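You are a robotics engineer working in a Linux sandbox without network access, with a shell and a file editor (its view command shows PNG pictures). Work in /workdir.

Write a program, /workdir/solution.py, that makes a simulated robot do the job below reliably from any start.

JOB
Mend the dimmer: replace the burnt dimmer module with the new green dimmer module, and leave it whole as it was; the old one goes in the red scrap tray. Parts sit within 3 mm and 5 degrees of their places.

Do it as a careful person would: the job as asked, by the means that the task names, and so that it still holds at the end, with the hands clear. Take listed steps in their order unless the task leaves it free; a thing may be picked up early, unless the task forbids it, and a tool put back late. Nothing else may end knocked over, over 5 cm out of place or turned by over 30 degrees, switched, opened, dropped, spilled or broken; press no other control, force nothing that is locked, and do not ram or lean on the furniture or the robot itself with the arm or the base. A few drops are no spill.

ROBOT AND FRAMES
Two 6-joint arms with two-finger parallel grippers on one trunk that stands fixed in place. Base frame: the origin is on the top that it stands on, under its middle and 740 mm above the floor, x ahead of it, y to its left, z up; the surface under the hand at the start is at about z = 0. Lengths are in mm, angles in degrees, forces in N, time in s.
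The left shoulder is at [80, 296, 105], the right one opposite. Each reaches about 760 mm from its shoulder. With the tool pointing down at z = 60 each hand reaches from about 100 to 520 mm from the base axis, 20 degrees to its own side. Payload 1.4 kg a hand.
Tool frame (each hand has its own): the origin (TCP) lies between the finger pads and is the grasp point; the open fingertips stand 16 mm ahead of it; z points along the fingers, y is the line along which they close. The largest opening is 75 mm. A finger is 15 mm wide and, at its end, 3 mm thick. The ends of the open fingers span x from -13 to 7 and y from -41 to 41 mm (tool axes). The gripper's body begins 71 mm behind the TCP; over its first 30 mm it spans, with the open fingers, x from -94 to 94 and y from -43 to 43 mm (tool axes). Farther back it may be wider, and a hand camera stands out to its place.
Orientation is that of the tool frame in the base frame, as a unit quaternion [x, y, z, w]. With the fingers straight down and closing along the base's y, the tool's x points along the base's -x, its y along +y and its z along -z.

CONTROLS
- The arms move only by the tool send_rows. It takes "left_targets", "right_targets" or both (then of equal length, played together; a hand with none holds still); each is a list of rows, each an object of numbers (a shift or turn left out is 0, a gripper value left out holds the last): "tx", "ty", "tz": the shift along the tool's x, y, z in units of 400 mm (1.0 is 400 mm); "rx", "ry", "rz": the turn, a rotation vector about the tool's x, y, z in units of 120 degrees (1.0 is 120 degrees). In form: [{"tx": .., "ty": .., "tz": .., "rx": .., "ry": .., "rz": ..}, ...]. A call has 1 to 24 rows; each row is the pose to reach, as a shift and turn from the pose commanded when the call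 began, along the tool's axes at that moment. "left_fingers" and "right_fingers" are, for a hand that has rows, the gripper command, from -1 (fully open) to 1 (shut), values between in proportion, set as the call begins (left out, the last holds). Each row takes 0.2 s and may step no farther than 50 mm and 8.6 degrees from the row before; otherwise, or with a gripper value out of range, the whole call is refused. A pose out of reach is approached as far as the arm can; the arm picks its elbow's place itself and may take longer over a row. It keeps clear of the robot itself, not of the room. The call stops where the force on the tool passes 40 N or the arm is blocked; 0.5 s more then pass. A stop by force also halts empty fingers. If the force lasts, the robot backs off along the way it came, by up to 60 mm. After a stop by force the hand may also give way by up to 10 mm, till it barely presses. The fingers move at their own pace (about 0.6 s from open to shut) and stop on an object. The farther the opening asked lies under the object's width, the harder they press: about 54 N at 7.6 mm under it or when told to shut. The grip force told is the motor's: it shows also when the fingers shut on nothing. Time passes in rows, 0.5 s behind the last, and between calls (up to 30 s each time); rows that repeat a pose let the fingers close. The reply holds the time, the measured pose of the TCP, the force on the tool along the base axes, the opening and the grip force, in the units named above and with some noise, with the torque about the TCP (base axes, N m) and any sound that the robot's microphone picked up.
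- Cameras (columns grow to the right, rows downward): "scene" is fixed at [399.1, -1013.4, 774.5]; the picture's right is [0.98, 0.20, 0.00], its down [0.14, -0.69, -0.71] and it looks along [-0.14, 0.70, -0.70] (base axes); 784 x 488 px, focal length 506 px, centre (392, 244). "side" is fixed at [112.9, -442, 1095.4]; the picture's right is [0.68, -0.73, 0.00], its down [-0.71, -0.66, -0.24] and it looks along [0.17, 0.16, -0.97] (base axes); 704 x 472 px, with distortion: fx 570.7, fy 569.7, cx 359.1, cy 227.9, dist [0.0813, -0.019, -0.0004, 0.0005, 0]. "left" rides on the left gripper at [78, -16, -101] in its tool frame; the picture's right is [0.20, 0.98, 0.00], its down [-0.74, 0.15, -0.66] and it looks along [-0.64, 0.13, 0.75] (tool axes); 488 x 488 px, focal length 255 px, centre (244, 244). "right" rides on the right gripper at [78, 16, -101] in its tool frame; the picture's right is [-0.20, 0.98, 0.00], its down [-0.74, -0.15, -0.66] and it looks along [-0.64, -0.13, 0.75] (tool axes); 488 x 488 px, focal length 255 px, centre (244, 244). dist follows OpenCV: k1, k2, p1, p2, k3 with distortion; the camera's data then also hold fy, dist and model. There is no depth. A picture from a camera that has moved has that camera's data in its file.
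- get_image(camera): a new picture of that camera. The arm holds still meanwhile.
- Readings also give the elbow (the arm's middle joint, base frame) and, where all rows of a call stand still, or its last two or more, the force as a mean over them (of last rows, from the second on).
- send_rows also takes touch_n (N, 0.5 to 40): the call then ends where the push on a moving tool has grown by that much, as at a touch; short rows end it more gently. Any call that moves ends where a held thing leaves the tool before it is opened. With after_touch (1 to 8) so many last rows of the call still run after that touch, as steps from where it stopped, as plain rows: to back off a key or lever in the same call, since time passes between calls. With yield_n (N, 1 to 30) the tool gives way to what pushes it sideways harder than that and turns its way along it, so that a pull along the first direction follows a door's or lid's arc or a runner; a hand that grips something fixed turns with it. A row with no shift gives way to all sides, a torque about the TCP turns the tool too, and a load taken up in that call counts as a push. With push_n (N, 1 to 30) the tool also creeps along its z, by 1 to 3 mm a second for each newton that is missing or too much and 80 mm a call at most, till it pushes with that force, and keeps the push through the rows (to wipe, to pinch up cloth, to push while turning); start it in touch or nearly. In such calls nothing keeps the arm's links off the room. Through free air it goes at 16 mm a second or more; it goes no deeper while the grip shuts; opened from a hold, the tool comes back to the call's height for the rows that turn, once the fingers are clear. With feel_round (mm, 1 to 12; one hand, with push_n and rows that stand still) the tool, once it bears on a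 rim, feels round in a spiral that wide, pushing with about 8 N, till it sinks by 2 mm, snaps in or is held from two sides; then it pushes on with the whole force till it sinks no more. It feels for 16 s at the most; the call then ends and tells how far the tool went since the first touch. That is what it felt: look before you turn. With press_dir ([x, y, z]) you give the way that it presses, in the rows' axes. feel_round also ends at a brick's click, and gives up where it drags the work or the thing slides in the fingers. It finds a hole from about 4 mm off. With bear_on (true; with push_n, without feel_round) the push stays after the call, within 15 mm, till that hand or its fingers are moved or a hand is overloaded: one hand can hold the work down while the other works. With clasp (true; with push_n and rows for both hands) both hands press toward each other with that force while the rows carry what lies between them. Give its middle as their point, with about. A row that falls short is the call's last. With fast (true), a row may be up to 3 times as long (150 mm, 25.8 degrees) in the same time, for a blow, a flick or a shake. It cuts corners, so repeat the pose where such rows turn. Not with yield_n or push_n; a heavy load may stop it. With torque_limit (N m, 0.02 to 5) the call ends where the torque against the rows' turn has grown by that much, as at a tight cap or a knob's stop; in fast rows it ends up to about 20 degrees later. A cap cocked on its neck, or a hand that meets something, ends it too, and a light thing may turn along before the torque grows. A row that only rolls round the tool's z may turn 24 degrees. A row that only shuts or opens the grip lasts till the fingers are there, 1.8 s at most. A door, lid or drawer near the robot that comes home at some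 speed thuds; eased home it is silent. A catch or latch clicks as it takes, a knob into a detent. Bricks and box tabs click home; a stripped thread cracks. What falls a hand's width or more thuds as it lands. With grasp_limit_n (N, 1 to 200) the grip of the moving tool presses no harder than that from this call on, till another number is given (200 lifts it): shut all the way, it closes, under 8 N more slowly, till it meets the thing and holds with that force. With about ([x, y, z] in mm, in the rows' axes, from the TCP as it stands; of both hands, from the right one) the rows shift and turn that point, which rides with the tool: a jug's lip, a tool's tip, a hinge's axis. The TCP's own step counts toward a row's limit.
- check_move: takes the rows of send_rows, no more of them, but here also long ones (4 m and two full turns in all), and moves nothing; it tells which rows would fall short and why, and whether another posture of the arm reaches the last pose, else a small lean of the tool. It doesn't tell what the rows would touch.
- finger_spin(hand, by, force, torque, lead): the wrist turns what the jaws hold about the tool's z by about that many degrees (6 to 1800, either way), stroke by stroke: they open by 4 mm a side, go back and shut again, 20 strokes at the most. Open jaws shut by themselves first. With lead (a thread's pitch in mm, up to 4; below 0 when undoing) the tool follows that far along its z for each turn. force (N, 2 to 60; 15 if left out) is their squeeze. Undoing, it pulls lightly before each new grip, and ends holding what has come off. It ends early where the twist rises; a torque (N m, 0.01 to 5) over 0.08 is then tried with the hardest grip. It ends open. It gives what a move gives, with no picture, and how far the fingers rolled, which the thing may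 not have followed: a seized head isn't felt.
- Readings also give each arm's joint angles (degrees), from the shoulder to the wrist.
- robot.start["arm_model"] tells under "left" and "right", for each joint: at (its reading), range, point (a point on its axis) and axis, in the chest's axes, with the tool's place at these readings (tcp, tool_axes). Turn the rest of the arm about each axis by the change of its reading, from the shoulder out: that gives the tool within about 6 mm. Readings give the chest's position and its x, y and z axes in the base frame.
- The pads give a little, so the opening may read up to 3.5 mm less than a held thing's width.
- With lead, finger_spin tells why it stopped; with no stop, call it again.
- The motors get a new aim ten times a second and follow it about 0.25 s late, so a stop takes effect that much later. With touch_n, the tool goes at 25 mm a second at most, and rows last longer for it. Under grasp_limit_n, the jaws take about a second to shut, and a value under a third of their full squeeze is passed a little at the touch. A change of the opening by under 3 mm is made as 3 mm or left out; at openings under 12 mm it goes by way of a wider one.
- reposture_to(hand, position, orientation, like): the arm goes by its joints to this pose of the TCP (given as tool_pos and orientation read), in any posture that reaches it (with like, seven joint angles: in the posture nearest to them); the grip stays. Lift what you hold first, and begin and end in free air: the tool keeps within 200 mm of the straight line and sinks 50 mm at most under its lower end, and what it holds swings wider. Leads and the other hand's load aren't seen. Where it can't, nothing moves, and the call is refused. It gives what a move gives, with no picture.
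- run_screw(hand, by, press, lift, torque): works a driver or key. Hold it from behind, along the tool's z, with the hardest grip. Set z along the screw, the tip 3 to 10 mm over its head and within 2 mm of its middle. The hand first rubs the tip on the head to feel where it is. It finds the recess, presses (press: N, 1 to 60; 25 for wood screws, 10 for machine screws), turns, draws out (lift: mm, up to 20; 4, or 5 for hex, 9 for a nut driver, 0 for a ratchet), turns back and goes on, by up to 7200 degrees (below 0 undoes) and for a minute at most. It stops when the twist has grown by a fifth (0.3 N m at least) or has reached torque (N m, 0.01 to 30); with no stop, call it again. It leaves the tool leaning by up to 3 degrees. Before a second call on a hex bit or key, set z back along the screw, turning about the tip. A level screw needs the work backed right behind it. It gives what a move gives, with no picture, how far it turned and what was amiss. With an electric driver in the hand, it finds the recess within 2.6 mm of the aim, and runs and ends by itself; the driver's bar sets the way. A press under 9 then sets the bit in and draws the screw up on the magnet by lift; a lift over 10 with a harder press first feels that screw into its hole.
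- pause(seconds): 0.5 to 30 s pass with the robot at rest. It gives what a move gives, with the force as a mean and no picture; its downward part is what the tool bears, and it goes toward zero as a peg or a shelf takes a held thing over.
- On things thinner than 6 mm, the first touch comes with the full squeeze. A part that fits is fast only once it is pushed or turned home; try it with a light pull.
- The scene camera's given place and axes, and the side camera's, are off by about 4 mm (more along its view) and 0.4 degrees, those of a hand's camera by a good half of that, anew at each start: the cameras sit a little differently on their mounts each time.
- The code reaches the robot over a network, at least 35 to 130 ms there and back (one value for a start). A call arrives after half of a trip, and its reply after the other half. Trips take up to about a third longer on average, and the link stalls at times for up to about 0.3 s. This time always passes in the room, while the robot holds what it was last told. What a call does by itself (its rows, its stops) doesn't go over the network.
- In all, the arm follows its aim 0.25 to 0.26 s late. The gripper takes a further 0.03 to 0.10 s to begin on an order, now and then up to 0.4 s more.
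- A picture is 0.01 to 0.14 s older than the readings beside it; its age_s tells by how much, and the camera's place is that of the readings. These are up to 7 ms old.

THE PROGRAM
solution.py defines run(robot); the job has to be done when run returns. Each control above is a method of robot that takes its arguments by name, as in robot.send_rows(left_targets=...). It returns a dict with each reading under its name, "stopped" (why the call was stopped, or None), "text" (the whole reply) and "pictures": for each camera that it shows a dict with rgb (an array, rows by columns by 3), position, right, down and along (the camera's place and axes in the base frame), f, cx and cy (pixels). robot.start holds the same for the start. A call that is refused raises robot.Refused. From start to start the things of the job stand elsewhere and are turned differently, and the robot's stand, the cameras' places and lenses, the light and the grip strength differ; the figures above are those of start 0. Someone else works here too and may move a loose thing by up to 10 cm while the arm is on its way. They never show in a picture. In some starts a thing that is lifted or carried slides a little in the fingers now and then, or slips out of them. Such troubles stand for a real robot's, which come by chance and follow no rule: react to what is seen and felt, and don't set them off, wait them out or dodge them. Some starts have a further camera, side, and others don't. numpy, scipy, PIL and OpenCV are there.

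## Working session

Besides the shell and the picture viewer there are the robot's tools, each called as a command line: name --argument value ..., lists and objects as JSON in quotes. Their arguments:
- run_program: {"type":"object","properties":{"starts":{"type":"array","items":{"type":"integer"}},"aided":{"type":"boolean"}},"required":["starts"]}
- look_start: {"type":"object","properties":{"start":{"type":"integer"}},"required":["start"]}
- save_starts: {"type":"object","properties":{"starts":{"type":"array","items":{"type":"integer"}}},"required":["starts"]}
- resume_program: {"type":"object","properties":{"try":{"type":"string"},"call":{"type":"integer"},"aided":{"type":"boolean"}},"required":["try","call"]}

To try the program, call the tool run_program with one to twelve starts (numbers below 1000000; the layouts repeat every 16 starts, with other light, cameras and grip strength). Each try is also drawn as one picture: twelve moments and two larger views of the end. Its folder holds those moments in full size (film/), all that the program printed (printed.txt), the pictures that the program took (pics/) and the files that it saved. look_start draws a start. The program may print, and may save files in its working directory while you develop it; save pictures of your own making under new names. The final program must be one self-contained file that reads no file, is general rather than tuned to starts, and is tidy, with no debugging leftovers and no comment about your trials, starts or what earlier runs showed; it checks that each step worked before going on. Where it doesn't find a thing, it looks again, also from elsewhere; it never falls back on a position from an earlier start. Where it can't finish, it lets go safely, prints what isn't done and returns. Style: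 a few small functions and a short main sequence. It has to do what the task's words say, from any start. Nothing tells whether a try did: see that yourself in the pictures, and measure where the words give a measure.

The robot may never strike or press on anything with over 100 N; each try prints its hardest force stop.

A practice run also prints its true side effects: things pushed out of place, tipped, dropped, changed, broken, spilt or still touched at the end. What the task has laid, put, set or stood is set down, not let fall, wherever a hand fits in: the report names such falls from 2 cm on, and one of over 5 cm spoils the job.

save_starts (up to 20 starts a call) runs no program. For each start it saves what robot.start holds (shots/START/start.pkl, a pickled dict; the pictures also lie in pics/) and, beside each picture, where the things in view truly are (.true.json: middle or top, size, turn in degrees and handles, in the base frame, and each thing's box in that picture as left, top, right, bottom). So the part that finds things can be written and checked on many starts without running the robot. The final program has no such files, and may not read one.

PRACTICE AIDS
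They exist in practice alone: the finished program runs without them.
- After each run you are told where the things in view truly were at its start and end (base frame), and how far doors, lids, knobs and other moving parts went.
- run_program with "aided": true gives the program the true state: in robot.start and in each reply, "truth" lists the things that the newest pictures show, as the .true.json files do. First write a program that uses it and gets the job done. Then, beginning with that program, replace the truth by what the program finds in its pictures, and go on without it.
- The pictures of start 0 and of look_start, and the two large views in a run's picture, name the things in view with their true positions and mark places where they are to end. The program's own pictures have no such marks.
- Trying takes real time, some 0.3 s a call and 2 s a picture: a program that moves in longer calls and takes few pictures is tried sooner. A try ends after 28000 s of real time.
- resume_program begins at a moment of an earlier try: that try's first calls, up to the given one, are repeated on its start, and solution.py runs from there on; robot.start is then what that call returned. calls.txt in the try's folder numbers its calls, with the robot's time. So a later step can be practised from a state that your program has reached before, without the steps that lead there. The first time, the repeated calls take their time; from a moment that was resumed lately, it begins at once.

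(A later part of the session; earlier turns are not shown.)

```bash
cd /workdir; sed -n 290,412p runs/071_start450/log.txt | cut -c1-200
```

```text
  held cover 0.9 [-0.56  0.26 19.62] [-0.04  0.09  0.02  0.22  0.04 -0.03] 
  offset 1.0 [ 0.74  1.58 24.29  0.63 -0.27 -0.04] [ 0.  -1.6  0.2] [p54]
      true: base [278 184   6] y-61 t0 | green module [278 183  24] y119 t0 | cover [277 184  37] y-61 t1 | knob [419 180   9] y166 t180 | burnt module [498 380  24] y105 t0
    miss [-0.74 -1.57  0.73 -0.63  0.27  0.04] 
  held cover 0.84 [-0.57  0.29 19.61] [-0.01 -0.03  0.01  0.02 -0.01  0.06] 
  offset 1.0 [-0.5  -0.75 25.64 -0.3   0.09  0.15] [0.8 0.  0.9] [p55]
      true: base [278 184   6] y-61 t0 | green module [278 183  24] y119 t0 | cover [279 184  38] y-61 t0 | knob [419 180   9] y166 t180 | burnt module [498 380  24] y105 t0
    miss [ 0.5   0.75 -0.64  0.3  -0.09 -0.15] 
  held cover 0.8 [-0.56  0.33 19.61] [ 0.01 -0.04 -0.   -0.06  0.01  0.03] 
  offset 1.0 [ 0.13  0.35 24.07 -0.55  0.17 -0.08] [ 0.4 -0.4 -0.4] [p56]
      true: base [278 184   6] y-61 t0 | green module [278 183  24] y119 t0 | cover [278 184  36] y-61 t0 | knob [419 180   9] y166 t180 | burnt module [498 380  24] y105 t0
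    miss [-0.13 -0.36  0.92  0.55 -0.17  0.08] 
  held cover 0.9 [-0.58  0.25 19.63] [-0.02  0.09 -0.02  0.1   0.   -0.09] 
  offset 1.0 [-0.25  0.2  16.39  0.17 -0.06 -0.1 ] [ 0.3  0.  -0.2] [p57]
      true: base [278 184   6] y-61 t0 | green module [278 183  24] y119 t0 | cover [278 183  28] y-61 t1 | knob [419 180   9] y166 t180 | burnt module [498 380  24] y105 t0
  press 5 [ 1.2 -1.3  7.4]  
  press 11 [-0.6  0.9 13.2]  
  press 16 [-0.2  1.6 19.1]  
      !! 291 send_rows ['heard: snap'] None
  press 21 [-2.4  2.  22.3] heard: snap 
  travel left spread 20 least 38.11 ends 38.11 high 0.0 
  spot dimmer 0.99 [276.97 183.19  -0.68   0.22  -0.02 120.08] [p58]
      true: base [279 184   6] y-60 t0 | green module [279 184  24] y120 t0 | cover [279 184  21] y-60 t0 | knob [419 180   9] y166 t180 | burnt module [498 380  24] y105 t0
  learn left 0.04 [ 0.72 -0.91 -0.68  0.08 -0.17  0.05] [-2.01  0.54  0.   -0.06  3.37 -0.66] 
check cover 0.9 [-0.14 -0.1  -0.01 -0.3   0.3  -0.06] [p59]
      true: base [279 184   6] y-60 t0 | green module [279 184  24] y120 t0 | cover [279 184  21] y-60 t0 | knob [419 180   9] y166 t180 | burnt module [498 380  24] y105 t0
STEP fit the knob  call 297 t 571.5
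choose knob [(63, 'left'), (43, 'left'), (28, 'left'), (-19, 'left')] 
  travel left spread 20 least 34.39 ends 36.64 high 0.0 
  spot knob 0.92 [417.52 178.82   2.68   0.13   0.07 120.15] [p60]
      true: base [279 184   6] y-60 t0 | green module [279 184  24] y120 t0 | cover [279 184  21] y-60 t0 | knob [419 180   9] y166 t180 | burnt module [498 380  24] y105 t0
  travel left spread 20 least 29.69 ends 29.69 high 0.0 
  spot knob 1.0 [415.95 176.75   3.81   0.19  -0.1  120.15] [p61]
      true: base [279 184   6] y-60 t0 | green module [279 184  24] y120 t0 | cover [279 184  21] y-60 t0 | knob [419 180   9] y166 t180 | burnt module [498 380  24] y105 t0
  travel left spread 20 least 27.36 ends 27.36 high 0.0 
  spot knob 0.96 [419.07 178.47   1.56   0.08  -0.06 120.15] [p62]
      true: base [279 184   6] y-60 t0 | green module [279 184  24] y120 t0 | cover [279 184  21] y-60 t0 | knob [419 180   9] y166 t180 | burnt module [498 380  24] y105 t0
  travel left spread 20 least 42.87 ends 42.87 high 0.0 
  spot knob 0.96 [416.89 176.88   4.85   0.16   0.5  120.15] [p63]
      true: base [279 184   6] y-60 t0 | green module [279 184  24] y120 t0 | cover [279 184  21] y-60 t0 | knob [419 180   9] y166 t180 | burnt module [498 380  24] y105 t0
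  travel left spread 20 least 41.66 ends 42.54 high 0.0 
  spot knob 1.0 [419.75 181.81   1.86   0.05  -0.52 120.15] [p64]
      true: base [279 184   6] y-60 t0 | green module [279 184  24] y120 t0 | cover [279 184  21] y-60 t0 | knob [419 180   9] y166 t180 | burnt module [498 380  24] y105 t0
trouble: the knob is not to be seen
    at call 308
      true: base [279 184   6] y-60 t0 | green module [279 184  24] y120 t0 | cover [279 184  21] y-60 t0 | knob [419 180   9] y166 t180 | burnt module [498 380  24] y105 t0
choose knob [(63, 'left'), (43, 'left'), (28, 'left'), (-21, 'left')] 
  travel left spread 20 least 42.75 ends 42.75 high 0.0 
  travel left spread 20 least 44.18 ends 44.18 high 0.0 
  travel left spread 20 least 44.19 ends 44.19 high 0.0 
any way 0.78 [425.22 174.81   6.65 -25.23 -54.52 -17.76] [ 0.83 -0.22  0.5 ] [p65]
      true: base [279 184   6] y-60 t0 | green module [279 184  24] y120 t0 | cover [279 184  21] y-60 t0 | knob [419 180   9] y166 t180 | burnt module [498 380  24] y105 t0
  travel left spread 20 least 26.53 ends 28.89 high 0.0 
stand up 0 -0.0 -0.0 -59.58 -21.0 -59.58 0.73 [-3.06 -4.6   0.42] [p66]
      true: base [279 184   6] y-60 t0 | green module [279 184  24] y120 t0 | cover [279 184  21] y-60 t0 | knob [419 180   9] y166 t180 | burnt module [498 380  24] y105 t0
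  width 29.8 [ 1.61  0.85  0.09 -0.5   0.31 -0.22] 
park knob 38.46 28.12 [450. 150.   0.   0.   0.  90.] 
  travel left spread 20 least 23.88 ends 23.88 high 20.66 
  lower [-2.11 -2.04  5.79] [-0.4 -0.4  2.3] 
  lower [-2.2  -2.3   5.45] [-0.3  2.1  3.2] 
choose knob [(23, 'left'), (63, 'left'), (-44, 'left'), (43, 'left'), (28, 'left'), (-19, 'left'), (-49, 'right')] 
  travel left spread 20 least 34.05 ends 37.07 high 0.0 
  spot knob 0.98 [447.45 132.5    3.19  -1.23   0.19  89.16] [p67]
      true: base [279 184   6] y-60 t0 | green module [279 184  24] y120 t0 | cover [279 184  21] y-60 t0 | knob [449 136   9] y-78 t180 | burnt module [498 380  24] y105 t0
  travel left spread 20 least 29.7 ends 29.7 high 0.0 
  spot knob 1.0 [447.65 133.18   3.98  -1.11   0.22  89.16] [p68]
      true: base [279 184   6] y-60 t0 | green module [279 184  24] y120 t0 | cover [279 184  21] y-60 t0 | knob [449 136   9] y-78 t180 | burnt module [498 380  24] y105 t0
  travel left spread 20 least 29.16 ends 29.16 high 0.0 
  spot knob 0.98 [448.24 136.46   4.69  -1.01  -0.32  89.17] [p69]
      true: base [279 184   6] y-60 t0 | green module [279 184  24] y120 t0 | cover [279 184  21] y-60 t0 | knob [449 136   9] y-78 t180 | burnt module [498 380  24] y105 t0
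  travel left spread 20 least 43.84 ends 44.67 high 0.0 
  spot knob 1.0 [451.03 136.19   1.51   0.07  -0.7   89.17] [p70]
      true: base [279 184   6] y-60 t0 | green module [279 184  24] y120 t0 | cover [279 184  21] y-60 t0 | knob [449 136   9] y-78 t180 | burnt module [498 380  24] y105 t0
trouble: the knob is not to be seen
    at call 340
      true: base [279 184   6] y-60 t0 | green module [279 184  24] y120 t0 | cover [279 184  21] y-60 t0 | knob [449 136   9] y-78 t180 | burnt module [498 380  24] y105 t0
choose knob [(73, 'left'), (77, 'left'), (-22, 'left'), (47, 'left'), (35, 'left'), (-21, 'left'), (-78, 'right')] 
  travel left spread 20 least 46.41 ends 46.41 high 0.0 
  travel left spread 20 least 44.17 ends 44.17 high 0.0 
  travel left spread 20 least 44.23 ends 44.23 high 0.0 
any way 0.69 [453.81 131.25   9.07 -47.33 -45.78  52.23] [ 0.23 -0.86  0.45] [p71]
      true: base [279 184   6] y-60 t0 | green module [279 184  24] y120 t0 | cover [279 184  21] y-60 t0 | knob [449 136   9] y-78 t180 | burnt module [498 380  24] y105 t0
  travel left spread 20 least 28.95 ends 29.11 high 0.0 
stand up 90 -0.0 -0.0 63.11 28.0 63.11 0.67 [ 2.3  -3.17 -4.29] [p72]
      true: base [279 184   6] y-60 t0 | green module [279 184  24] y120 t0 | cover [279 184  21] y-60 t0 | knob [449 136   9] y-78 t180 | burnt module [498 380  24] y105 t0
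  width 30.4 [-4.66 -1.16 -1.41 -0.44 -0.49 -0.24] 
park knob 36.53 24.98 [240.  30.   0.   0.   0. -60.] 
  travel left spread 20 least 33.61 ends 33.61 high 14.44 
  lower [ 1.18 -0.68  7.41] [-1.3 -1.6  3. ] 
  lower [ 1.12 -0.82  6.78] [-2.4 -0.7  3.9] 
choose knob [(36, 'left'), (10, 'left'), (-2, 'left'), (-46, 'left'), (29, 'right'), (1, 'right'), (-20, 'right'), (-56, 'right')] 
  travel left spread 0 least 24.24 ends 34.92 high 0.0 
  spot knob 0.94 [262.85  42.05   5.82  -0.65  -0.47 -60.94] [p73]
      true: base [279 184   6] y-60 t0 | green module [279 184  24] y120 t0 | cover [279 184  21] y-60 t0 | knob [269  45   9] y154 t180 | burnt module [498 380  24] y105 t0
  travel left spread 20 least 34.85 ends 34.85 high 0.0 
  spot knob 1.0 [259.08  41.94   6.24  -0.25  -0.14 -60.94] [p74]
      true: base [279 184   6] y-60 t0 | green module [279 184  24] y120 t0 | cover [279 184  21] y-60 t0 | knob [269  45   9] y154 t180 | burnt module [498 380  24] y105 t0
  travel left spread 20 least 34.83 ends 34.83 high 0.0 
  spot knob 0.98 [265.46  43.28   4.8   -0.23  -0.58 -60.94] [p75]
      true: base [279 184   6] y-60 t0 | green module [279 184  24] y120 t0 | cover [279 184  21] y-60 t0 | knob [269  45   9] y154 t180 | burnt module [498 380  24] y105 t0
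  travel left spread 20 least 34.11 ends 34.11 high 0.0 
  spot knob 1.0 [260.05  42.39   8.05  -0.09  -0.06 -60.94] [p76]
      true: base [279 184   6] y-60 t0 | green module [279 184  24] y120 t0 | cover [279 184  21] y-60 t0 | knob [269  45   9] y154 t180 | burnt module [498 380  24] y105 t0
  travel left spread 20 least 43.73 ends 43.73 high 0.0 
  spot knob 0.92 [265.96  43.24   6.36  -0.59  -1.14 -60.94] [p77]
      true: base [279 184   6] y-60 t0 | green module [279 184  24] y120 t0 | cover [279 184  21] y-60 t0 | knob [269  45   9] y154 t180 | burnt module [498 380  24] y105 t0
  travel left spread 20 least 36.8 ends 38.2 high 0.0 
  spot knob 1.0 [263.59  43.94   6.86  -0.1   -0.03 -60.94] [p78]
      true: base [279 184   6] y-60 t0 | green module [279 184  24] y120 t0 | cover [279 184  21] y-60 t0 | knob [269  45   9] y154 t180 | burnt module [498 380  24] y105 t0
trouble: the knob is not to be seen
    at call 375
      true: base [279 184   6] y-60 t0 | green module [279 184  24] y120 t0 | cover [279 184  21] y-60 t0 | knob [269  45   9] y154 t180 | burnt module [498 380  24] y105 t0
choose knob [(89, 'left'), (68, 'left'), (43, 'left'), (-1, 'left'), (81, 'right'), (35, 'right'), (31, 'right'), (-4, 'right')] 
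  travel left spread 20 least 38.22 ends 38.22 high 0.0 
  travel left spread 20 least 43.76 ends 43.76 high 0.0 
  travel left spread 20 least 43.84 ends 43.84 high 0.0 
any way 0.69 [263.11  38.81   0.12   8.6   32.77   7.28] [-0.53  0.18  0.83] [p79]
      true: base [279 184   6] y-60 t0 | green module [279 184  24] y120 t0 | cover [279 184  21] y-60 t0 | knob [269  45   9] y154 t180 | burnt module [498 380  24] y105 t0
  travel left spread 20 least 30.22 ends 30.22 high 0.0 
stand up 0 0.0 0.0 32.89 0.0 32.89 0.8 [ 2.55  4.39 -0.2 ] [p80]
      true: base [279 184   6] y-60 t0 | green module [279 184  24] y120 t0 | cover [279 184  21] y-60 t0 | knob [269  45   9] y154 t180 | burnt module [498 380  24] y105 t0
  width 30.4 [ 0.2  -0.51  1.04  0.26  0.35  0.26] 
park knob 47.43 4.59 [240.  30.   0.   0.   0.  30.] 
```

View /workdir/runs/071_start450/film.png

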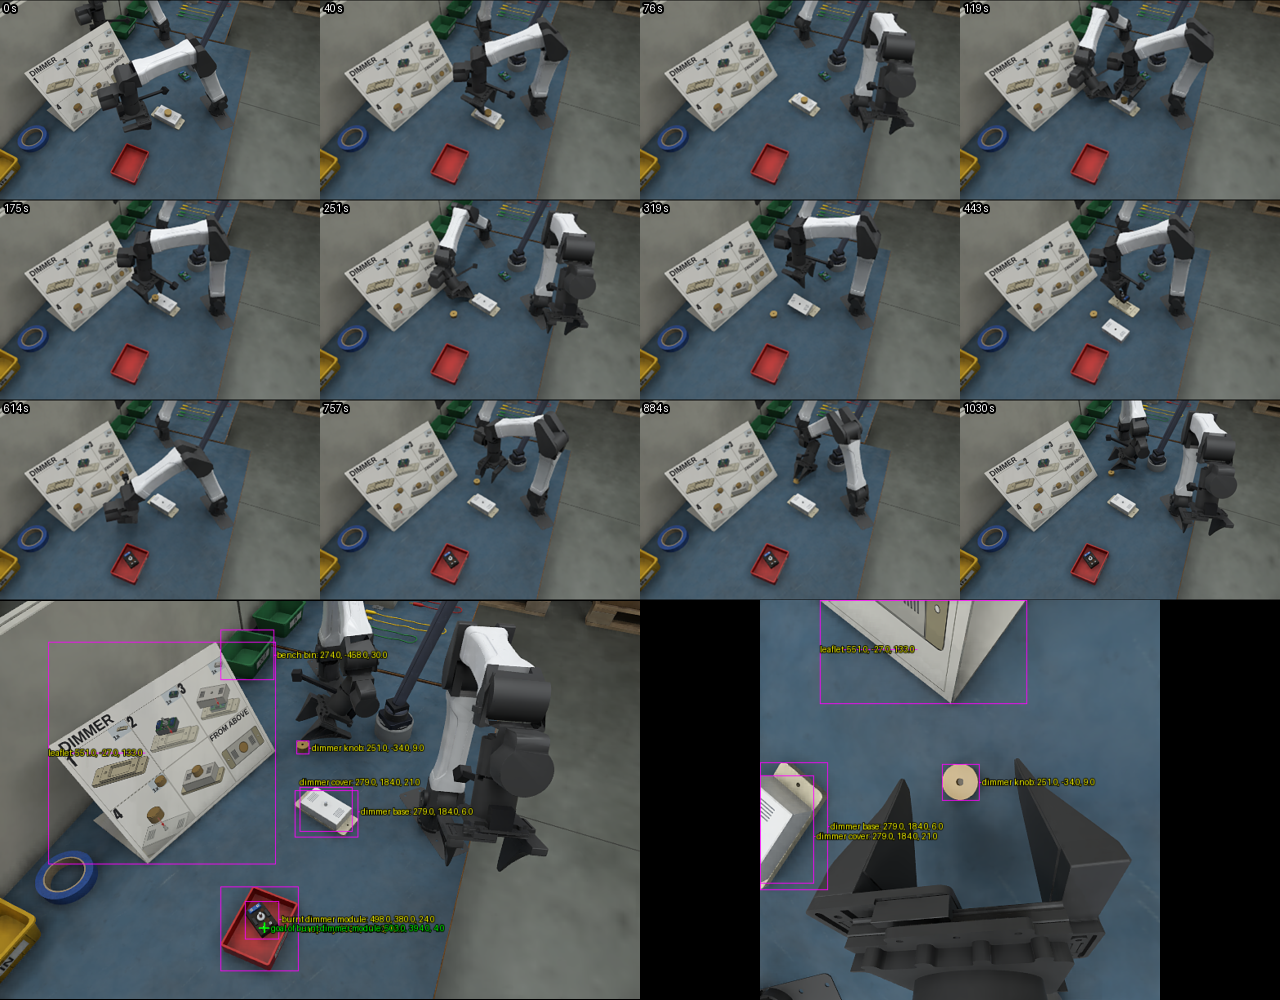

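```bash
cd /workdir; sed -n 50,108p runs/071_start450/log.txt | cut -c1-220; cat dev/drop2.py; cat dev/pv.py
```

```text
take knob left 30.9 [ 0.88 -1.63  3.08  0.68  0.14  0.58] 
  pull 8 [-1.27  0.01  0.9 ] [ 1.3  0.6 -9.9] [-2.6 -1.2 27.2]  
  pull 16 [-0.48 -0.21  3.28] [  2.6  -1.2 -14.4] [-1.8  0.7 26.5]  
      !! 58 send_rows ['heard: pop'] None
  pull 24 [ 1.02 -1.23 25.88] [-0.1 -0.1 -1. ] [-2.5 -0.7 28. ] heard: pop 
  held knob 1.0 [-2.65  0.2  16.56] [-0.18  1.75 -0.66  0.36 -0.27  0.  ] 
trouble: FORCED DROP off knob [-4. -4. -0. -0.  3. -6.]
    at call 62
      true: base [270 182   6] y-60 t0 | green module [100  54  20] y103 t0 | cover [270 182  21] y-60 t0 | knob [303 153  42] y162 t180 | burnt module [270 182  24] y-60 t0
choose knob [(63, 'left'), (43, 'left'), (28, 'left'), (-19, 'left'), (-74, 'right'), (25, 'right'), (-22, 'right')] 
  travel right spread 20 least 16.62 ends 16.62 high 0.0 
  travel left spread 20 least 11.0 ends 11.0 high 0.0 
  spot knob 1.0 [301.82 153.49  35.87   0.5   -0.19 116.38] [p8]
      true: base [270 182   6] y-60 t0 | green module [100  54  20] y103 t0 | cover [270 182  21] y-60 t0 | knob [303 153  42] y162 t180 | burnt module [270 182  24] y-60 t0
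  travel left spread 20 least 7.77 ends 7.77 high 0.0 
  spot knob 0.51 [349.72 136.83  -7.04  -0.22  -0.66 116.38] [p9]
      true: base [270 182   6] y-60 t0 | green module [100  54  20] y103 t0 | cover [270 182  21] y-60 t0 | knob [303 153  42] y162 t180 | burnt module [270 182  24] y-60 t0
  travel left spread 20 least 12.95 ends 13.21 high 0.0 
  spot knob 0.51 [305.11 140.97  18.02  -0.29   0.22 116.38] [p10]
      true: base [270 182   6] y-60 t0 | green module [100  54  20] y103 t0 | cover [270 182  21] y-60 t0 | knob [303 153  42] y162 t180 | burnt module [270 182  24] y-60 t0
  travel left spread 20 least 17.27 ends 17.27 high 0.0 
  spot knob 0.89 [299.56 151.72  36.13  -0.39   0.39 116.38] [p11]
      true: base [270 182   6] y-60 t0 | green module [100  54  20] y103 t0 | cover [270 182  21] y-60 t0 | knob [303 153  42] y162 t180
  travel left spread 20 least 26.56 ends 26.56 high 0.0 
  spot knob 0.77 [349.83 133.6  -20.21   0.49   0.1  116.38] [p12]
      true: base [270 182   6] y-60 t0 | green module [100  54  20] y103 t0 | cover [270 182  21] y-60 t0 | knob [303 153  42] y162 t180 | burnt module [270 182  24] y-60 t0
  travel left spread 20 least 35.47 ends 35.47 high 0.0 
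  spot knob 0.9 [304.27 155.79  37.27  -0.1    0.17 116.38] [p13]
      true: base [270 182   6] y-60 t0 | green module [100  54  20] y103 t0 | cover [270 182  21] y-60 t0 | knob [303 153  42] y162 t180 | burnt module [270 182  24] y-60 t0
trouble: the knob has moved
    at call 81
      true: base [270 182   6] y-60 t0 | green module [100  54  20] y103 t0 | cover [270 182  21] y-60 t0 | knob [303 153  42] y162 t180 | burnt module [270 182  24] y-60 t0
choose knob [(67, 'left'), (53, 'left'), (32, 'left'), (-8, 'left'), (-65, 'right'), (28, 'right'), (-12, 'right')] 
  travel left spread 20 least 6.96 ends 6.96 high 0.0 
  spot knob 1.0 [301.4  151.69  35.22   0.45   0.09 116.38] [p14]
      true: base [270 182   6] y-60 t0 | green module [100  54  20] y103 t0 | cover [270 182  21] y-60 t0 | knob [303 153  42] y162 t180 | burnt module [270 182  24] y-60 t0
  travel left spread 20 least 6.24 ends 6.24 high 0.0 
  spot knob 1.0 [300.54 153.41  35.52  -0.35   1.07 116.38] [p15]
      true: base [270 182   6] y-60 t0 | green module [100  54  20] y103 t0 | cover [270 182  21] y-60 t0 | knob [303 153  42] y162 t180 | burnt module [270 182  24] y-60 t0
  travel left spread 20 least 13.53 ends 13.53 high 0.0 
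  spot knob 0.94 [303.09 153.27  35.02   0.36   0.66 116.38] [p16]
      true: base [270 182   6] y-60 t0 | green module [100  54  20] y103 t0 | cover [270 182  21] y-60 t0 | knob [303 153  42] y162 t180 | burnt module [270 182  24] y-60 t0
  travel left spread 20 least 12.83 ends 12.83 high 0.0 
  spot knob 0.77 [299.69 149.17  35.62  -1.05   1.18 116.38] [p17]
      true: base [270 182   6] y-60 t0 | green module [100  54  20] y103 t0 | cover [270 182  21] y-60 t0 | knob [303 153  42] y162 t180
  travel left spread 12 least 23.0 ends 23.0 high 0.0 
  offset 0.98 [  -2.04    2.89   41.76 -179.73    0.35   -0.75] [-0.1 -0.8  0.8] [p18]
      true: base [270 182   6] y-60 t0 | green module [100  54  20] y103 t0 | cover [270 182  21] y-60 t0 | knob [303 153  42] y162 t180 | burnt module [270 182  24] y-60 t0
    miss [ 2.06  2.88 -1.24 -0.27 -0.48 -0.22] 
  offset 0.98 [  0.08  -0.33  43.08 179.74   0.16  -0.4 ] [-0.5 -0.8  1.1] [p19]
      true: base [270 182   6] y-60 t0 | green module [100  54  20] y103 t0 | cover [270 182  21] y-60 t0 | knob [303 153  42] y162 t180 | burnt module [270 182  24] y-60 t0
    miss [-0.08 -0.33  0.08  0.26  0.26  0.1 ] 
take knob left 30.9 [ 1.28  1.99  0.72  0.1   0.27 -0.38] 
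  held knob 0.97 [-1.67  0.23 19.59] [-0.31 -0.23 -1.32 -0.03 -0.43  0.  ] 
park knob 64.1 32.39 [420. 180.   0.   0.   0. 120.] 
  travel left spread 0 least 24.97 ends 35.0 high 0.0 
  lower [-1.38 -2.66  2.75] [-0.7  1.1  1.5] 
  lower [-1.7  -2.65  0.15] [2.3 0.4 5.2] 
STEP take the cover off  call 109 t 224.5
MAX_TROUBLES = 14
def _drop(job, arm, tag):
    if 'rng' not in _S:
        _S['rng'] = np.random.default_rng(int(job.robot.start['pictures']['left']['rgb'].sum()))
        _S['plan'] = list(_S['rng'].choice(['off knob', 'off cover', 'off burnt module', 'on new module', 'on cover', 'on knob'], 3, replace=False, p=[.2,.25,.1,.15,.15,.15]))
    if tag in _S['plan']:
        _S['plan'].remove(tag); v = _S['rng'].normal(size=6) * (8, 10, 0, 6, 6, 6)
        load = arm.pose @ arm.held
        arm.glide(shift(z=4) @ load @ twist(v) @ inv(arm.held)); arm.grip(75)
        raise Trouble(f'FORCED DROP {tag} {v.round()}')
_take, _insert = Job.take, Job.insert
def take(job, thing, *a):
    on = thing in job.parts
    arm = _take(job, thing, *a)
    if on: _drop(job, arm, 'off ' + thing.name)
    return arm
def insert(job, arm, *a):
    _drop(job, arm, 'on ' + arm.load.name)
    return _insert(job, arm, *a)
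Job.take, Job.insert = take, insert
"""pv.py run n n ... : draws saved fits"""
exec(open('/workdir/dev/lib.py').read())
def load(run,n):
    d=pickle.load(open(glob.glob(f'/workdir/runs/{run}*/p{n}.pkl')[0],'rb')); p=Picture(d['data']); p.pose=d['pose']
    p.clear=np.unpackbits(d['clear'])[:p.clear.size].reshape(p.clear.shape)
    w=lambda e: e if e.shape[1]==15 else np.c_[e[:,:12],0*e[:,:2],e[:,12]]; sh=Shape(d['size'],d['colour'],d['solids'],[w(d['rim'])],[w(d['marks'])]); return p,sh,d['W']
if __name__=='__main__':
    ims=[]
    for n in sys.argv[2:]:
        p,sh,W=load(sys.argv[1],n)
        full=np.ascontiguousarray((p.data['rgb']*(.6+.4*p.clear[...,None])).astype('u1')[...,::-1]); cv2.putText(full,n,(5,25),0,.8,(255,255,255),2)
        try: z=draw(p,sh,W,488)
        except Exception: z=0*full
        ims+=[full,z]
    sheet(ims,4)
```

```bash
cd /workdir; python dev/pv.py 071_start450 8 13 14 60 65 66; cat dev/lib.py; cat dev/log.py
```

```text
import pickle,sys,json,glob,time
for f in ('a_geom','c_edges','e_parts','f_see','b_arm','g_bench','h_job'): exec(open(f'/workdir/src/{f}.py').read())
np.set_printoptions(precision=2, suppress=True, linewidth=170)
S=sorted(int(p.split('/')[-1]) for p in glob.glob('/workdir/shots/*'))
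def truth(s):
    out={}
    for f in glob.glob(f'/workdir/shots/{s}/pics/*.true.json'):
        for t in json.load(open(f))['things']:
            if 'centre' in t: out[t['name']]=flat(*t['centre'][:2],t['yaw'])
    return out
def sheet(ims,cols,out='/workdir/v/m.png',sc=1):
    ims=list(ims)
    while len(ims)%cols: ims.append(np.zeros_like(ims[0]))
    im=np.vstack([np.hstack(ims[i:i+cols]) for i in range(0,len(ims),cols)])
    cv2.imwrite(out,cv2.resize(im,None,fx=sc,fy=sc,interpolation=cv2.INTER_AREA))
def draw(p,shape,W,size=600):
    V=edges_in_view(p,shape,W); uv=p.project(W,V[:,:3]); f,n,w=find_edges(p,V,W,2); e=((f-uv)*n).sum(1)
    lo=np.maximum(uv.min(0)-20,0).astype(int); hi=(uv.max(0)+20).astype(int)
    im=np.ascontiguousarray((p.data['rgb']*(.6+.4*p.clear[...,None])).astype('u1')[lo[1]:hi[1],lo[0]:hi[0],::-1]); sc=size/max(im.shape[:2])
    im=cv2.resize(im,None,fx=sc,fy=sc,interpolation=cv2.INTER_CUBIC)
    for q,a,b in zip(uv,e,w): cv2.circle(im,tuple(np.int32((q-lo+.5)*sc)),2,(0,255,0) if b>0 and abs(a)<.4 else (0,255,255) if b>0 and abs(a)<1 else (0,0,255),-1)
    return cv2.copyMakeBorder(im,0,max(0,size-im.shape[0]),0,max(0,size-im.shape[1]),0)[:size,:size]


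import pickle as _pk, base64 as _b64, zlib as _zl, io as _io, contextlib as _cl, traceback as _tb
np.set_printoptions(precision=2, suppress=True, linewidth=200)
_N = [0]; _S = dict(calls=0, truth=None, clock=0, fresh=False, job=None, step=0); STATE = None; MAX_TROUBLES = 99
class Enough(Exception): pass
_NAMES = ['leaflet', 'dimmer', 'tray', 'knob', 'cover', 'old', 'new']
def _enc(job, v):
    if isinstance(v, Thing): return ('@thing', next(n for n in _NAMES if getattr(job, n) is v))
    if isinstance(v, Arm): return ('@arm', job.arms.index(v))
    if isinstance(v, list): return [_enc(job, x) for x in v]
    return v
def _dec(job, v):
    if isinstance(v, tuple) and isinstance(v[0], str): return getattr(job, v[1]) if v[0] == '@thing' else job.arms[v[1]]
    if isinstance(v, list): return [_dec(job, x) for x in v]
    return v
def _vars(job, o): return {k: _enc(job, v) for k, v in vars(o).items() if k not in _NAMES + ['robot', 'other', 'picture', 'shape', 'fitted', 'arms', 'pictures']}
def snapshot(job):
    s = dict(job=_vars(job, job), arms=[_vars(job, a) for a in job.arms], things={n: _vars(job, getattr(job, n)) for n in _NAMES}, step=_S['step'] - ('TROUBLE' in [getattr(f.frame.f_locals.get('a'), '__getitem__', lambda i: 0)(0) for f in __import__('inspect').stack()[1:2]]), calls=_S['calls'])
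    open(f"state{_S['calls']}.txt", 'w').write(_b64.b64encode(_zl.compress(_pk.dumps(s))).decode())
def restore(job, s):
    for o, d in [(job, s['job'])] + list(zip(job.arms, s['arms'])) + [(getattr(job, n), s['things'][n]) for n in _NAMES]:
        for k, v in d.items():
            if not (isinstance(o, Arm) and k == 'pose'): setattr(o, k, _dec(job, v))
    job.stack(job.parts)
def log(*a, picture=None):
    tag = ''
    if picture:
        p, shape, W = picture; tag = f'[p{_N[0]}]'
        _pk.dump(dict(data=p.data, pose=p.pose, clear=np.packbits(p.clear), W=W, rim=shape.rim, marks=shape.marks, solids=shape.solids, size=shape.size, colour=shape.colour), open(f'p{_N[0]}.pkl', 'wb')); _N[0] += 1
    if a[0] == 'TROUBLE':
        if not isinstance(a[1], Trouble): _tb.print_exc(file=__import__('sys').stdout)
        snapshot(_S['job']); _S['troubles'] = _S.get('troubles', 0) + 1
        print('    at call', _S['calls']); tru()
        if _S['troubles'] >= MAX_TROUBLES: raise Enough
        return
    if a[0] == 'STEP':
        tag += f" call {_S['calls']} t {_S['clock']}"
        if _S['job']: snapshot(_S['job'])
        _S['step'] += 1
    print(*[round(float(x), 2) if isinstance(x, float) else x for x in a], tag)
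    if picture: tru()
def tru():
    if _S['truth']:
        print('      true:', ' | '.join(f"{t['name'].replace('dimmer ', '')} {np.round(t['centre']).astype(int)} y{t['yaw']:.0f} t{t.get('tilt', 0)}" for t in _S['truth'] if 'dimmer' in t['name'] and 'centre' in t))
class Spy:
    def __init__(s, robot): s.r, s.start, s.Refused = robot, robot.start, robot.Refused
    def __getattr__(s, name):
        def call(**k):
            _S['calls'] += 1
            rep = getattr(s.r, name)(**k); _S['clock'] = rep.get('clock', _S['clock'])
            t = rep.get('truth')
            if t: _S['truth'] = t['things'] if isinstance(t, dict) else t
            extra = [l for l in rep['text'].split('\n') if l.startswith('heard') or 'out of reach' in l]
            if name != 'check_move' and (extra or rep['stopped']): print('      !!', _S['calls'], name, extra, rep['stopped'])
            return rep
        return call
def with_pictures(robot):
    if not all(n in (robot.start.get('pictures') or {}) for n in ('left', 'right')):
        robot.start = dict(robot.start, pictures={n: robot.get_image(camera=n)['pictures'][n] for n in ('left', 'right')})
_init, _attempt, main = Job.__init__, Job.attempt, run
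def _job(job, robot):
    if STATE:
        s = _pk.loads(_zl.decompress(_b64.b64decode(STATE))); _S['calls'] = s['calls']; _S['skip'] = s['step']
        with_pictures(robot); anchor, Arm.anchor = Arm.anchor, lambda self: setattr(self, 'adrift', True)
        _init(job, robot); Arm.anchor = anchor; restore(job, s)
    else: _init(job, robot)
    _S['job'] = job
Job.__init__ = _job
RECOVER = False
def _att(job, *a):
    global RECOVER
    if _S['step'] <= _S.get('skip', -1): return True
    if RECOVER: RECOVER = False; job.recover()
    return _attempt(job, *a)
Job.attempt = _att
def run(robot):
    buf = _io.StringIO()
    try:
        with _cl.redirect_stdout(buf): main(Spy(robot))
    except Enough: print('stopped early')
    finally:
        text = buf.getvalue(); open('log.txt', 'w').write(text)
        lines = text.split('\n'); step = ''
        for i, l in enumerate(lines):
            if l.startswith('STEP'): step = l[5:].split('  ')[0]
            if l.startswith(('trouble', 'not done')): print(f'L{i + 1}', step, '|', l[:130])
        print('calls', _S['calls'], 'clock', _S['clock'])
```

View /workdir/v/m.png

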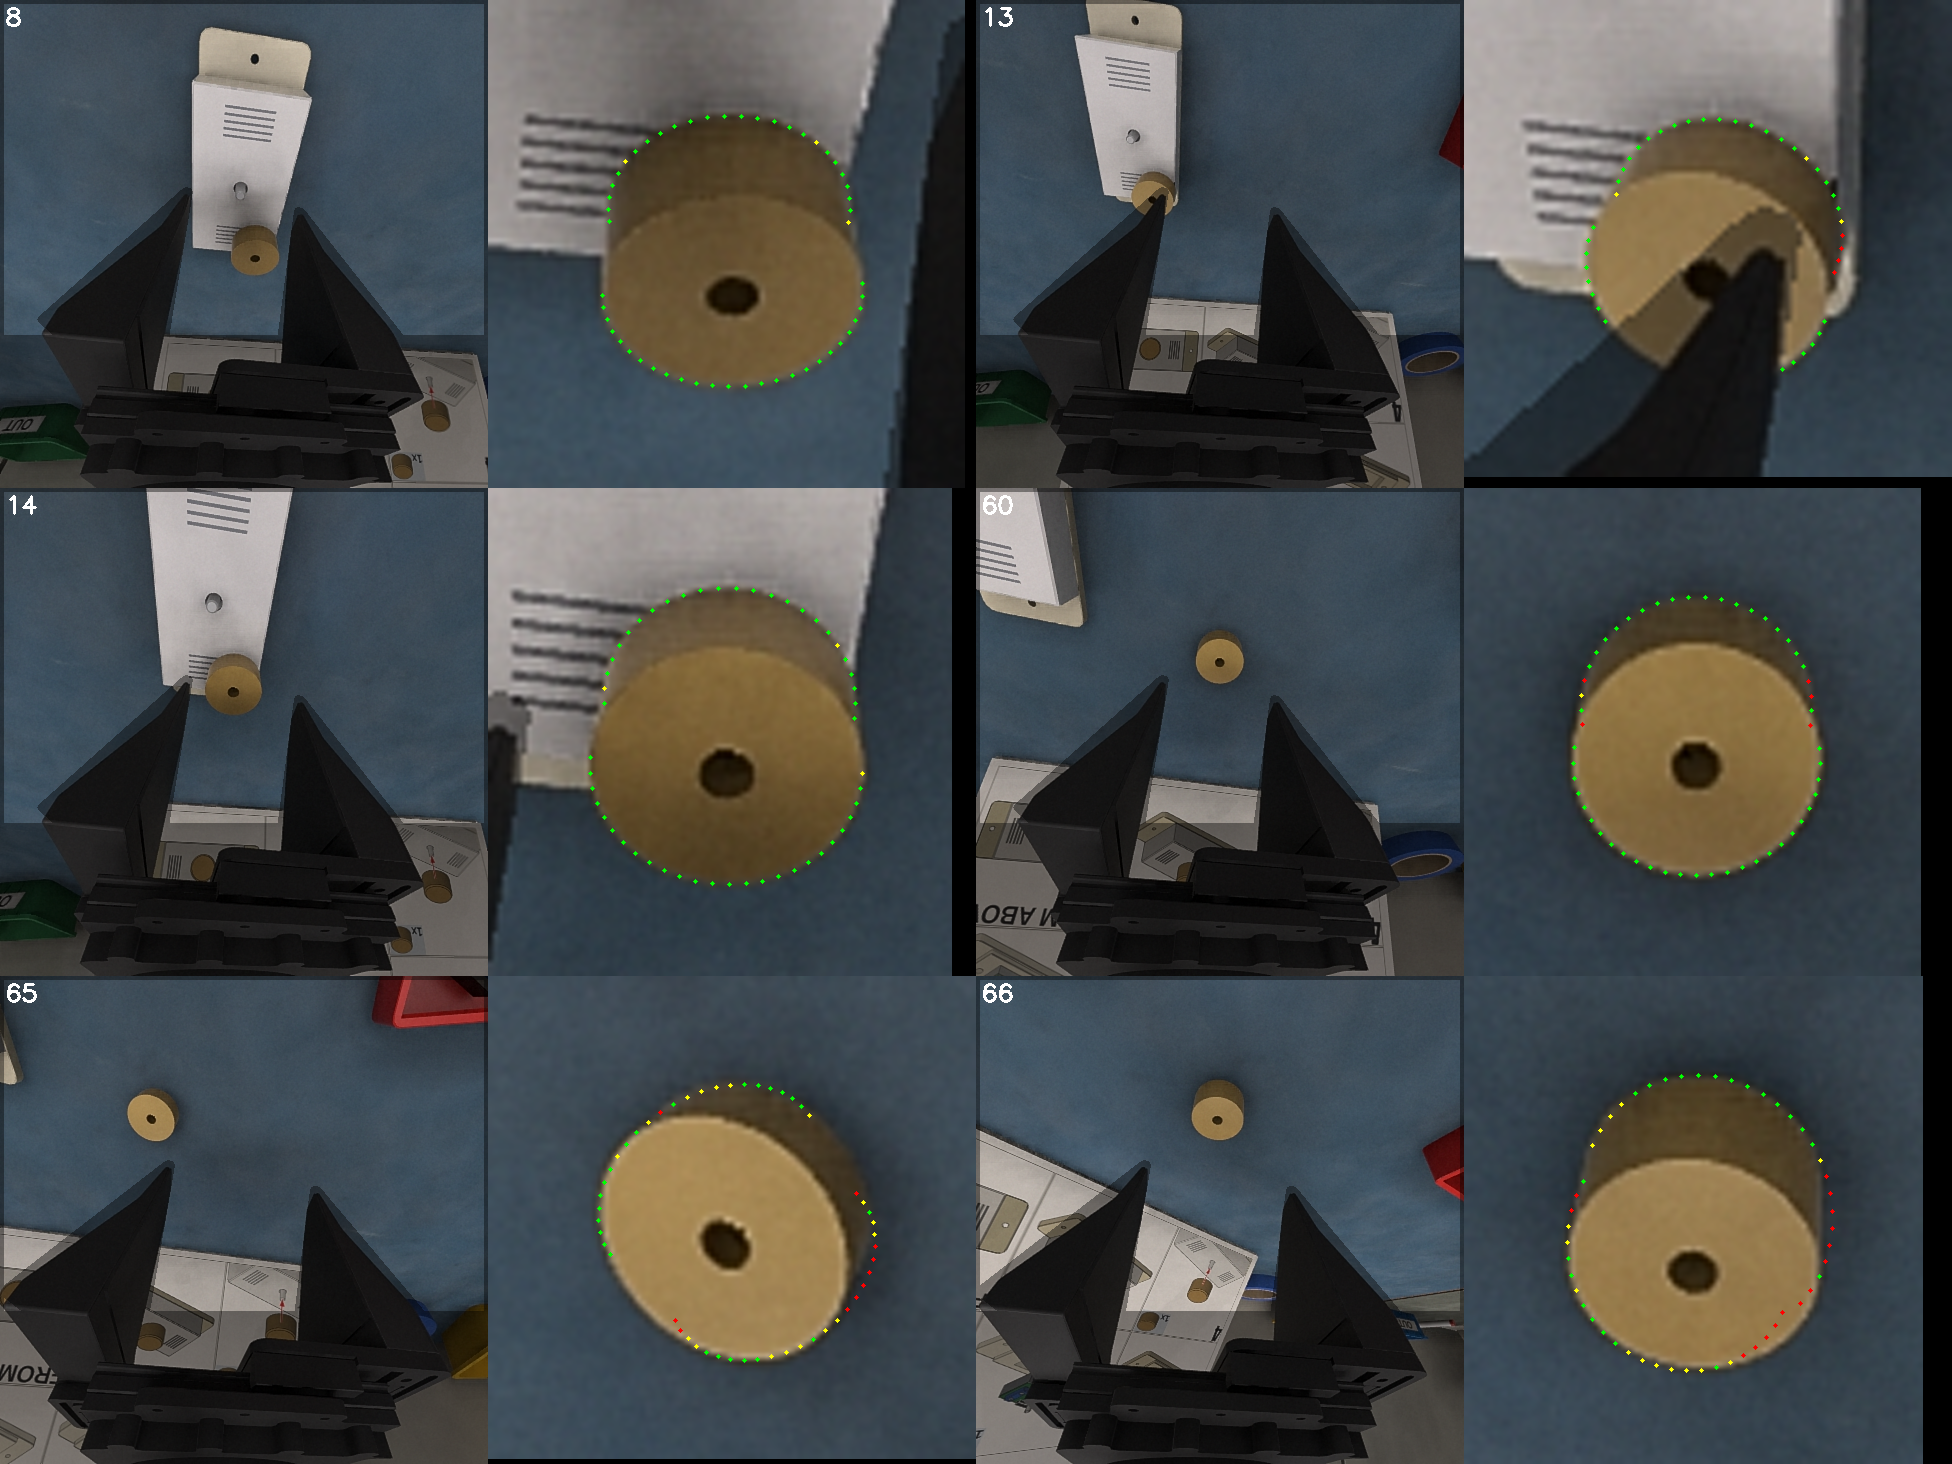

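```bash
cd /workdir; for s in 453 456 457; do echo == $s; grep -n -E 'STEP|trouble' runs/071_start$s/log.txt | cut -c1-140 | head -30; done
```

```text
== 453
1:STEP find the things  call 2 t 1.7
8:STEP take the knob off  call 6 t 10.6
65:STEP take the cover off  call 65 t 130.7
92:trouble: FORCED DROP off cover [15.  1.  0.  3. -4.  4.]
115:trouble: the cover is not to be seen
147:STEP put the burnt module in the tray  call 152 t 305.5
172:STEP fit the new module  call 174 t 343.1
179:trouble: the new module has moved
198:trouble: FORCED DROP on new module [-5. -6.  0. -4.  0.  5.]
214:trouble: the new module does not lie as expected
255:trouble: the new module is not to be seen
360:trouble: the new module does not lie as expected
363:trouble: the new module is not to be seen
456:trouble: the new module does not lie as expected
459:trouble: the new module is not to be seen
553:trouble: the new module does not lie as expected
556:trouble: the new module is not to be seen
650:trouble: the new module does not lie as expected
653:trouble: the new module is not to be seen
== 456
1:STEP find the things  call 2 t 1.6
10:STEP take the knob off  call 11 t 26.6
57:trouble: FORCED DROP off knob [-5. 24. -0. -2. -7.  1.]
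72:trouble: the knob is not clearly seen in the fingers
77:trouble: something lies under the knob
82:trouble: something lies under the knob
87:trouble: something lies under the knob
92:trouble: something lies under the knob
97:trouble: something lies under the knob
102:trouble: something lies under the knob
107:trouble: something lies under the knob
112:trouble: something lies under the knob
117:trouble: something lies under the knob
122:trouble: something lies under the knob
128:trouble: something lies under the knob
133:trouble: something lies under the knob
== 457
1:STEP find the things  call 2 t 2.1
8:STEP take the knob off  call 7 t 12.7
42:trouble: FORCED DROP off knob [ 7.  1.  0.  7.  7. -4.]
65:trouble: the knob is not to be seen
86:trouble: the knob is not to be seen
93:trouble: the knob is not to be seen
99:trouble: the knob is not to be seen
105:trouble: the knob is not to be seen
111:trouble: the knob is not to be seen
117:trouble: the knob is not to be seen
123:trouble: the knob is not to be seen
129:trouble: the knob is not to be seen
135:trouble: the knob is not to be seen
141:trouble: the knob is not to be seen
```

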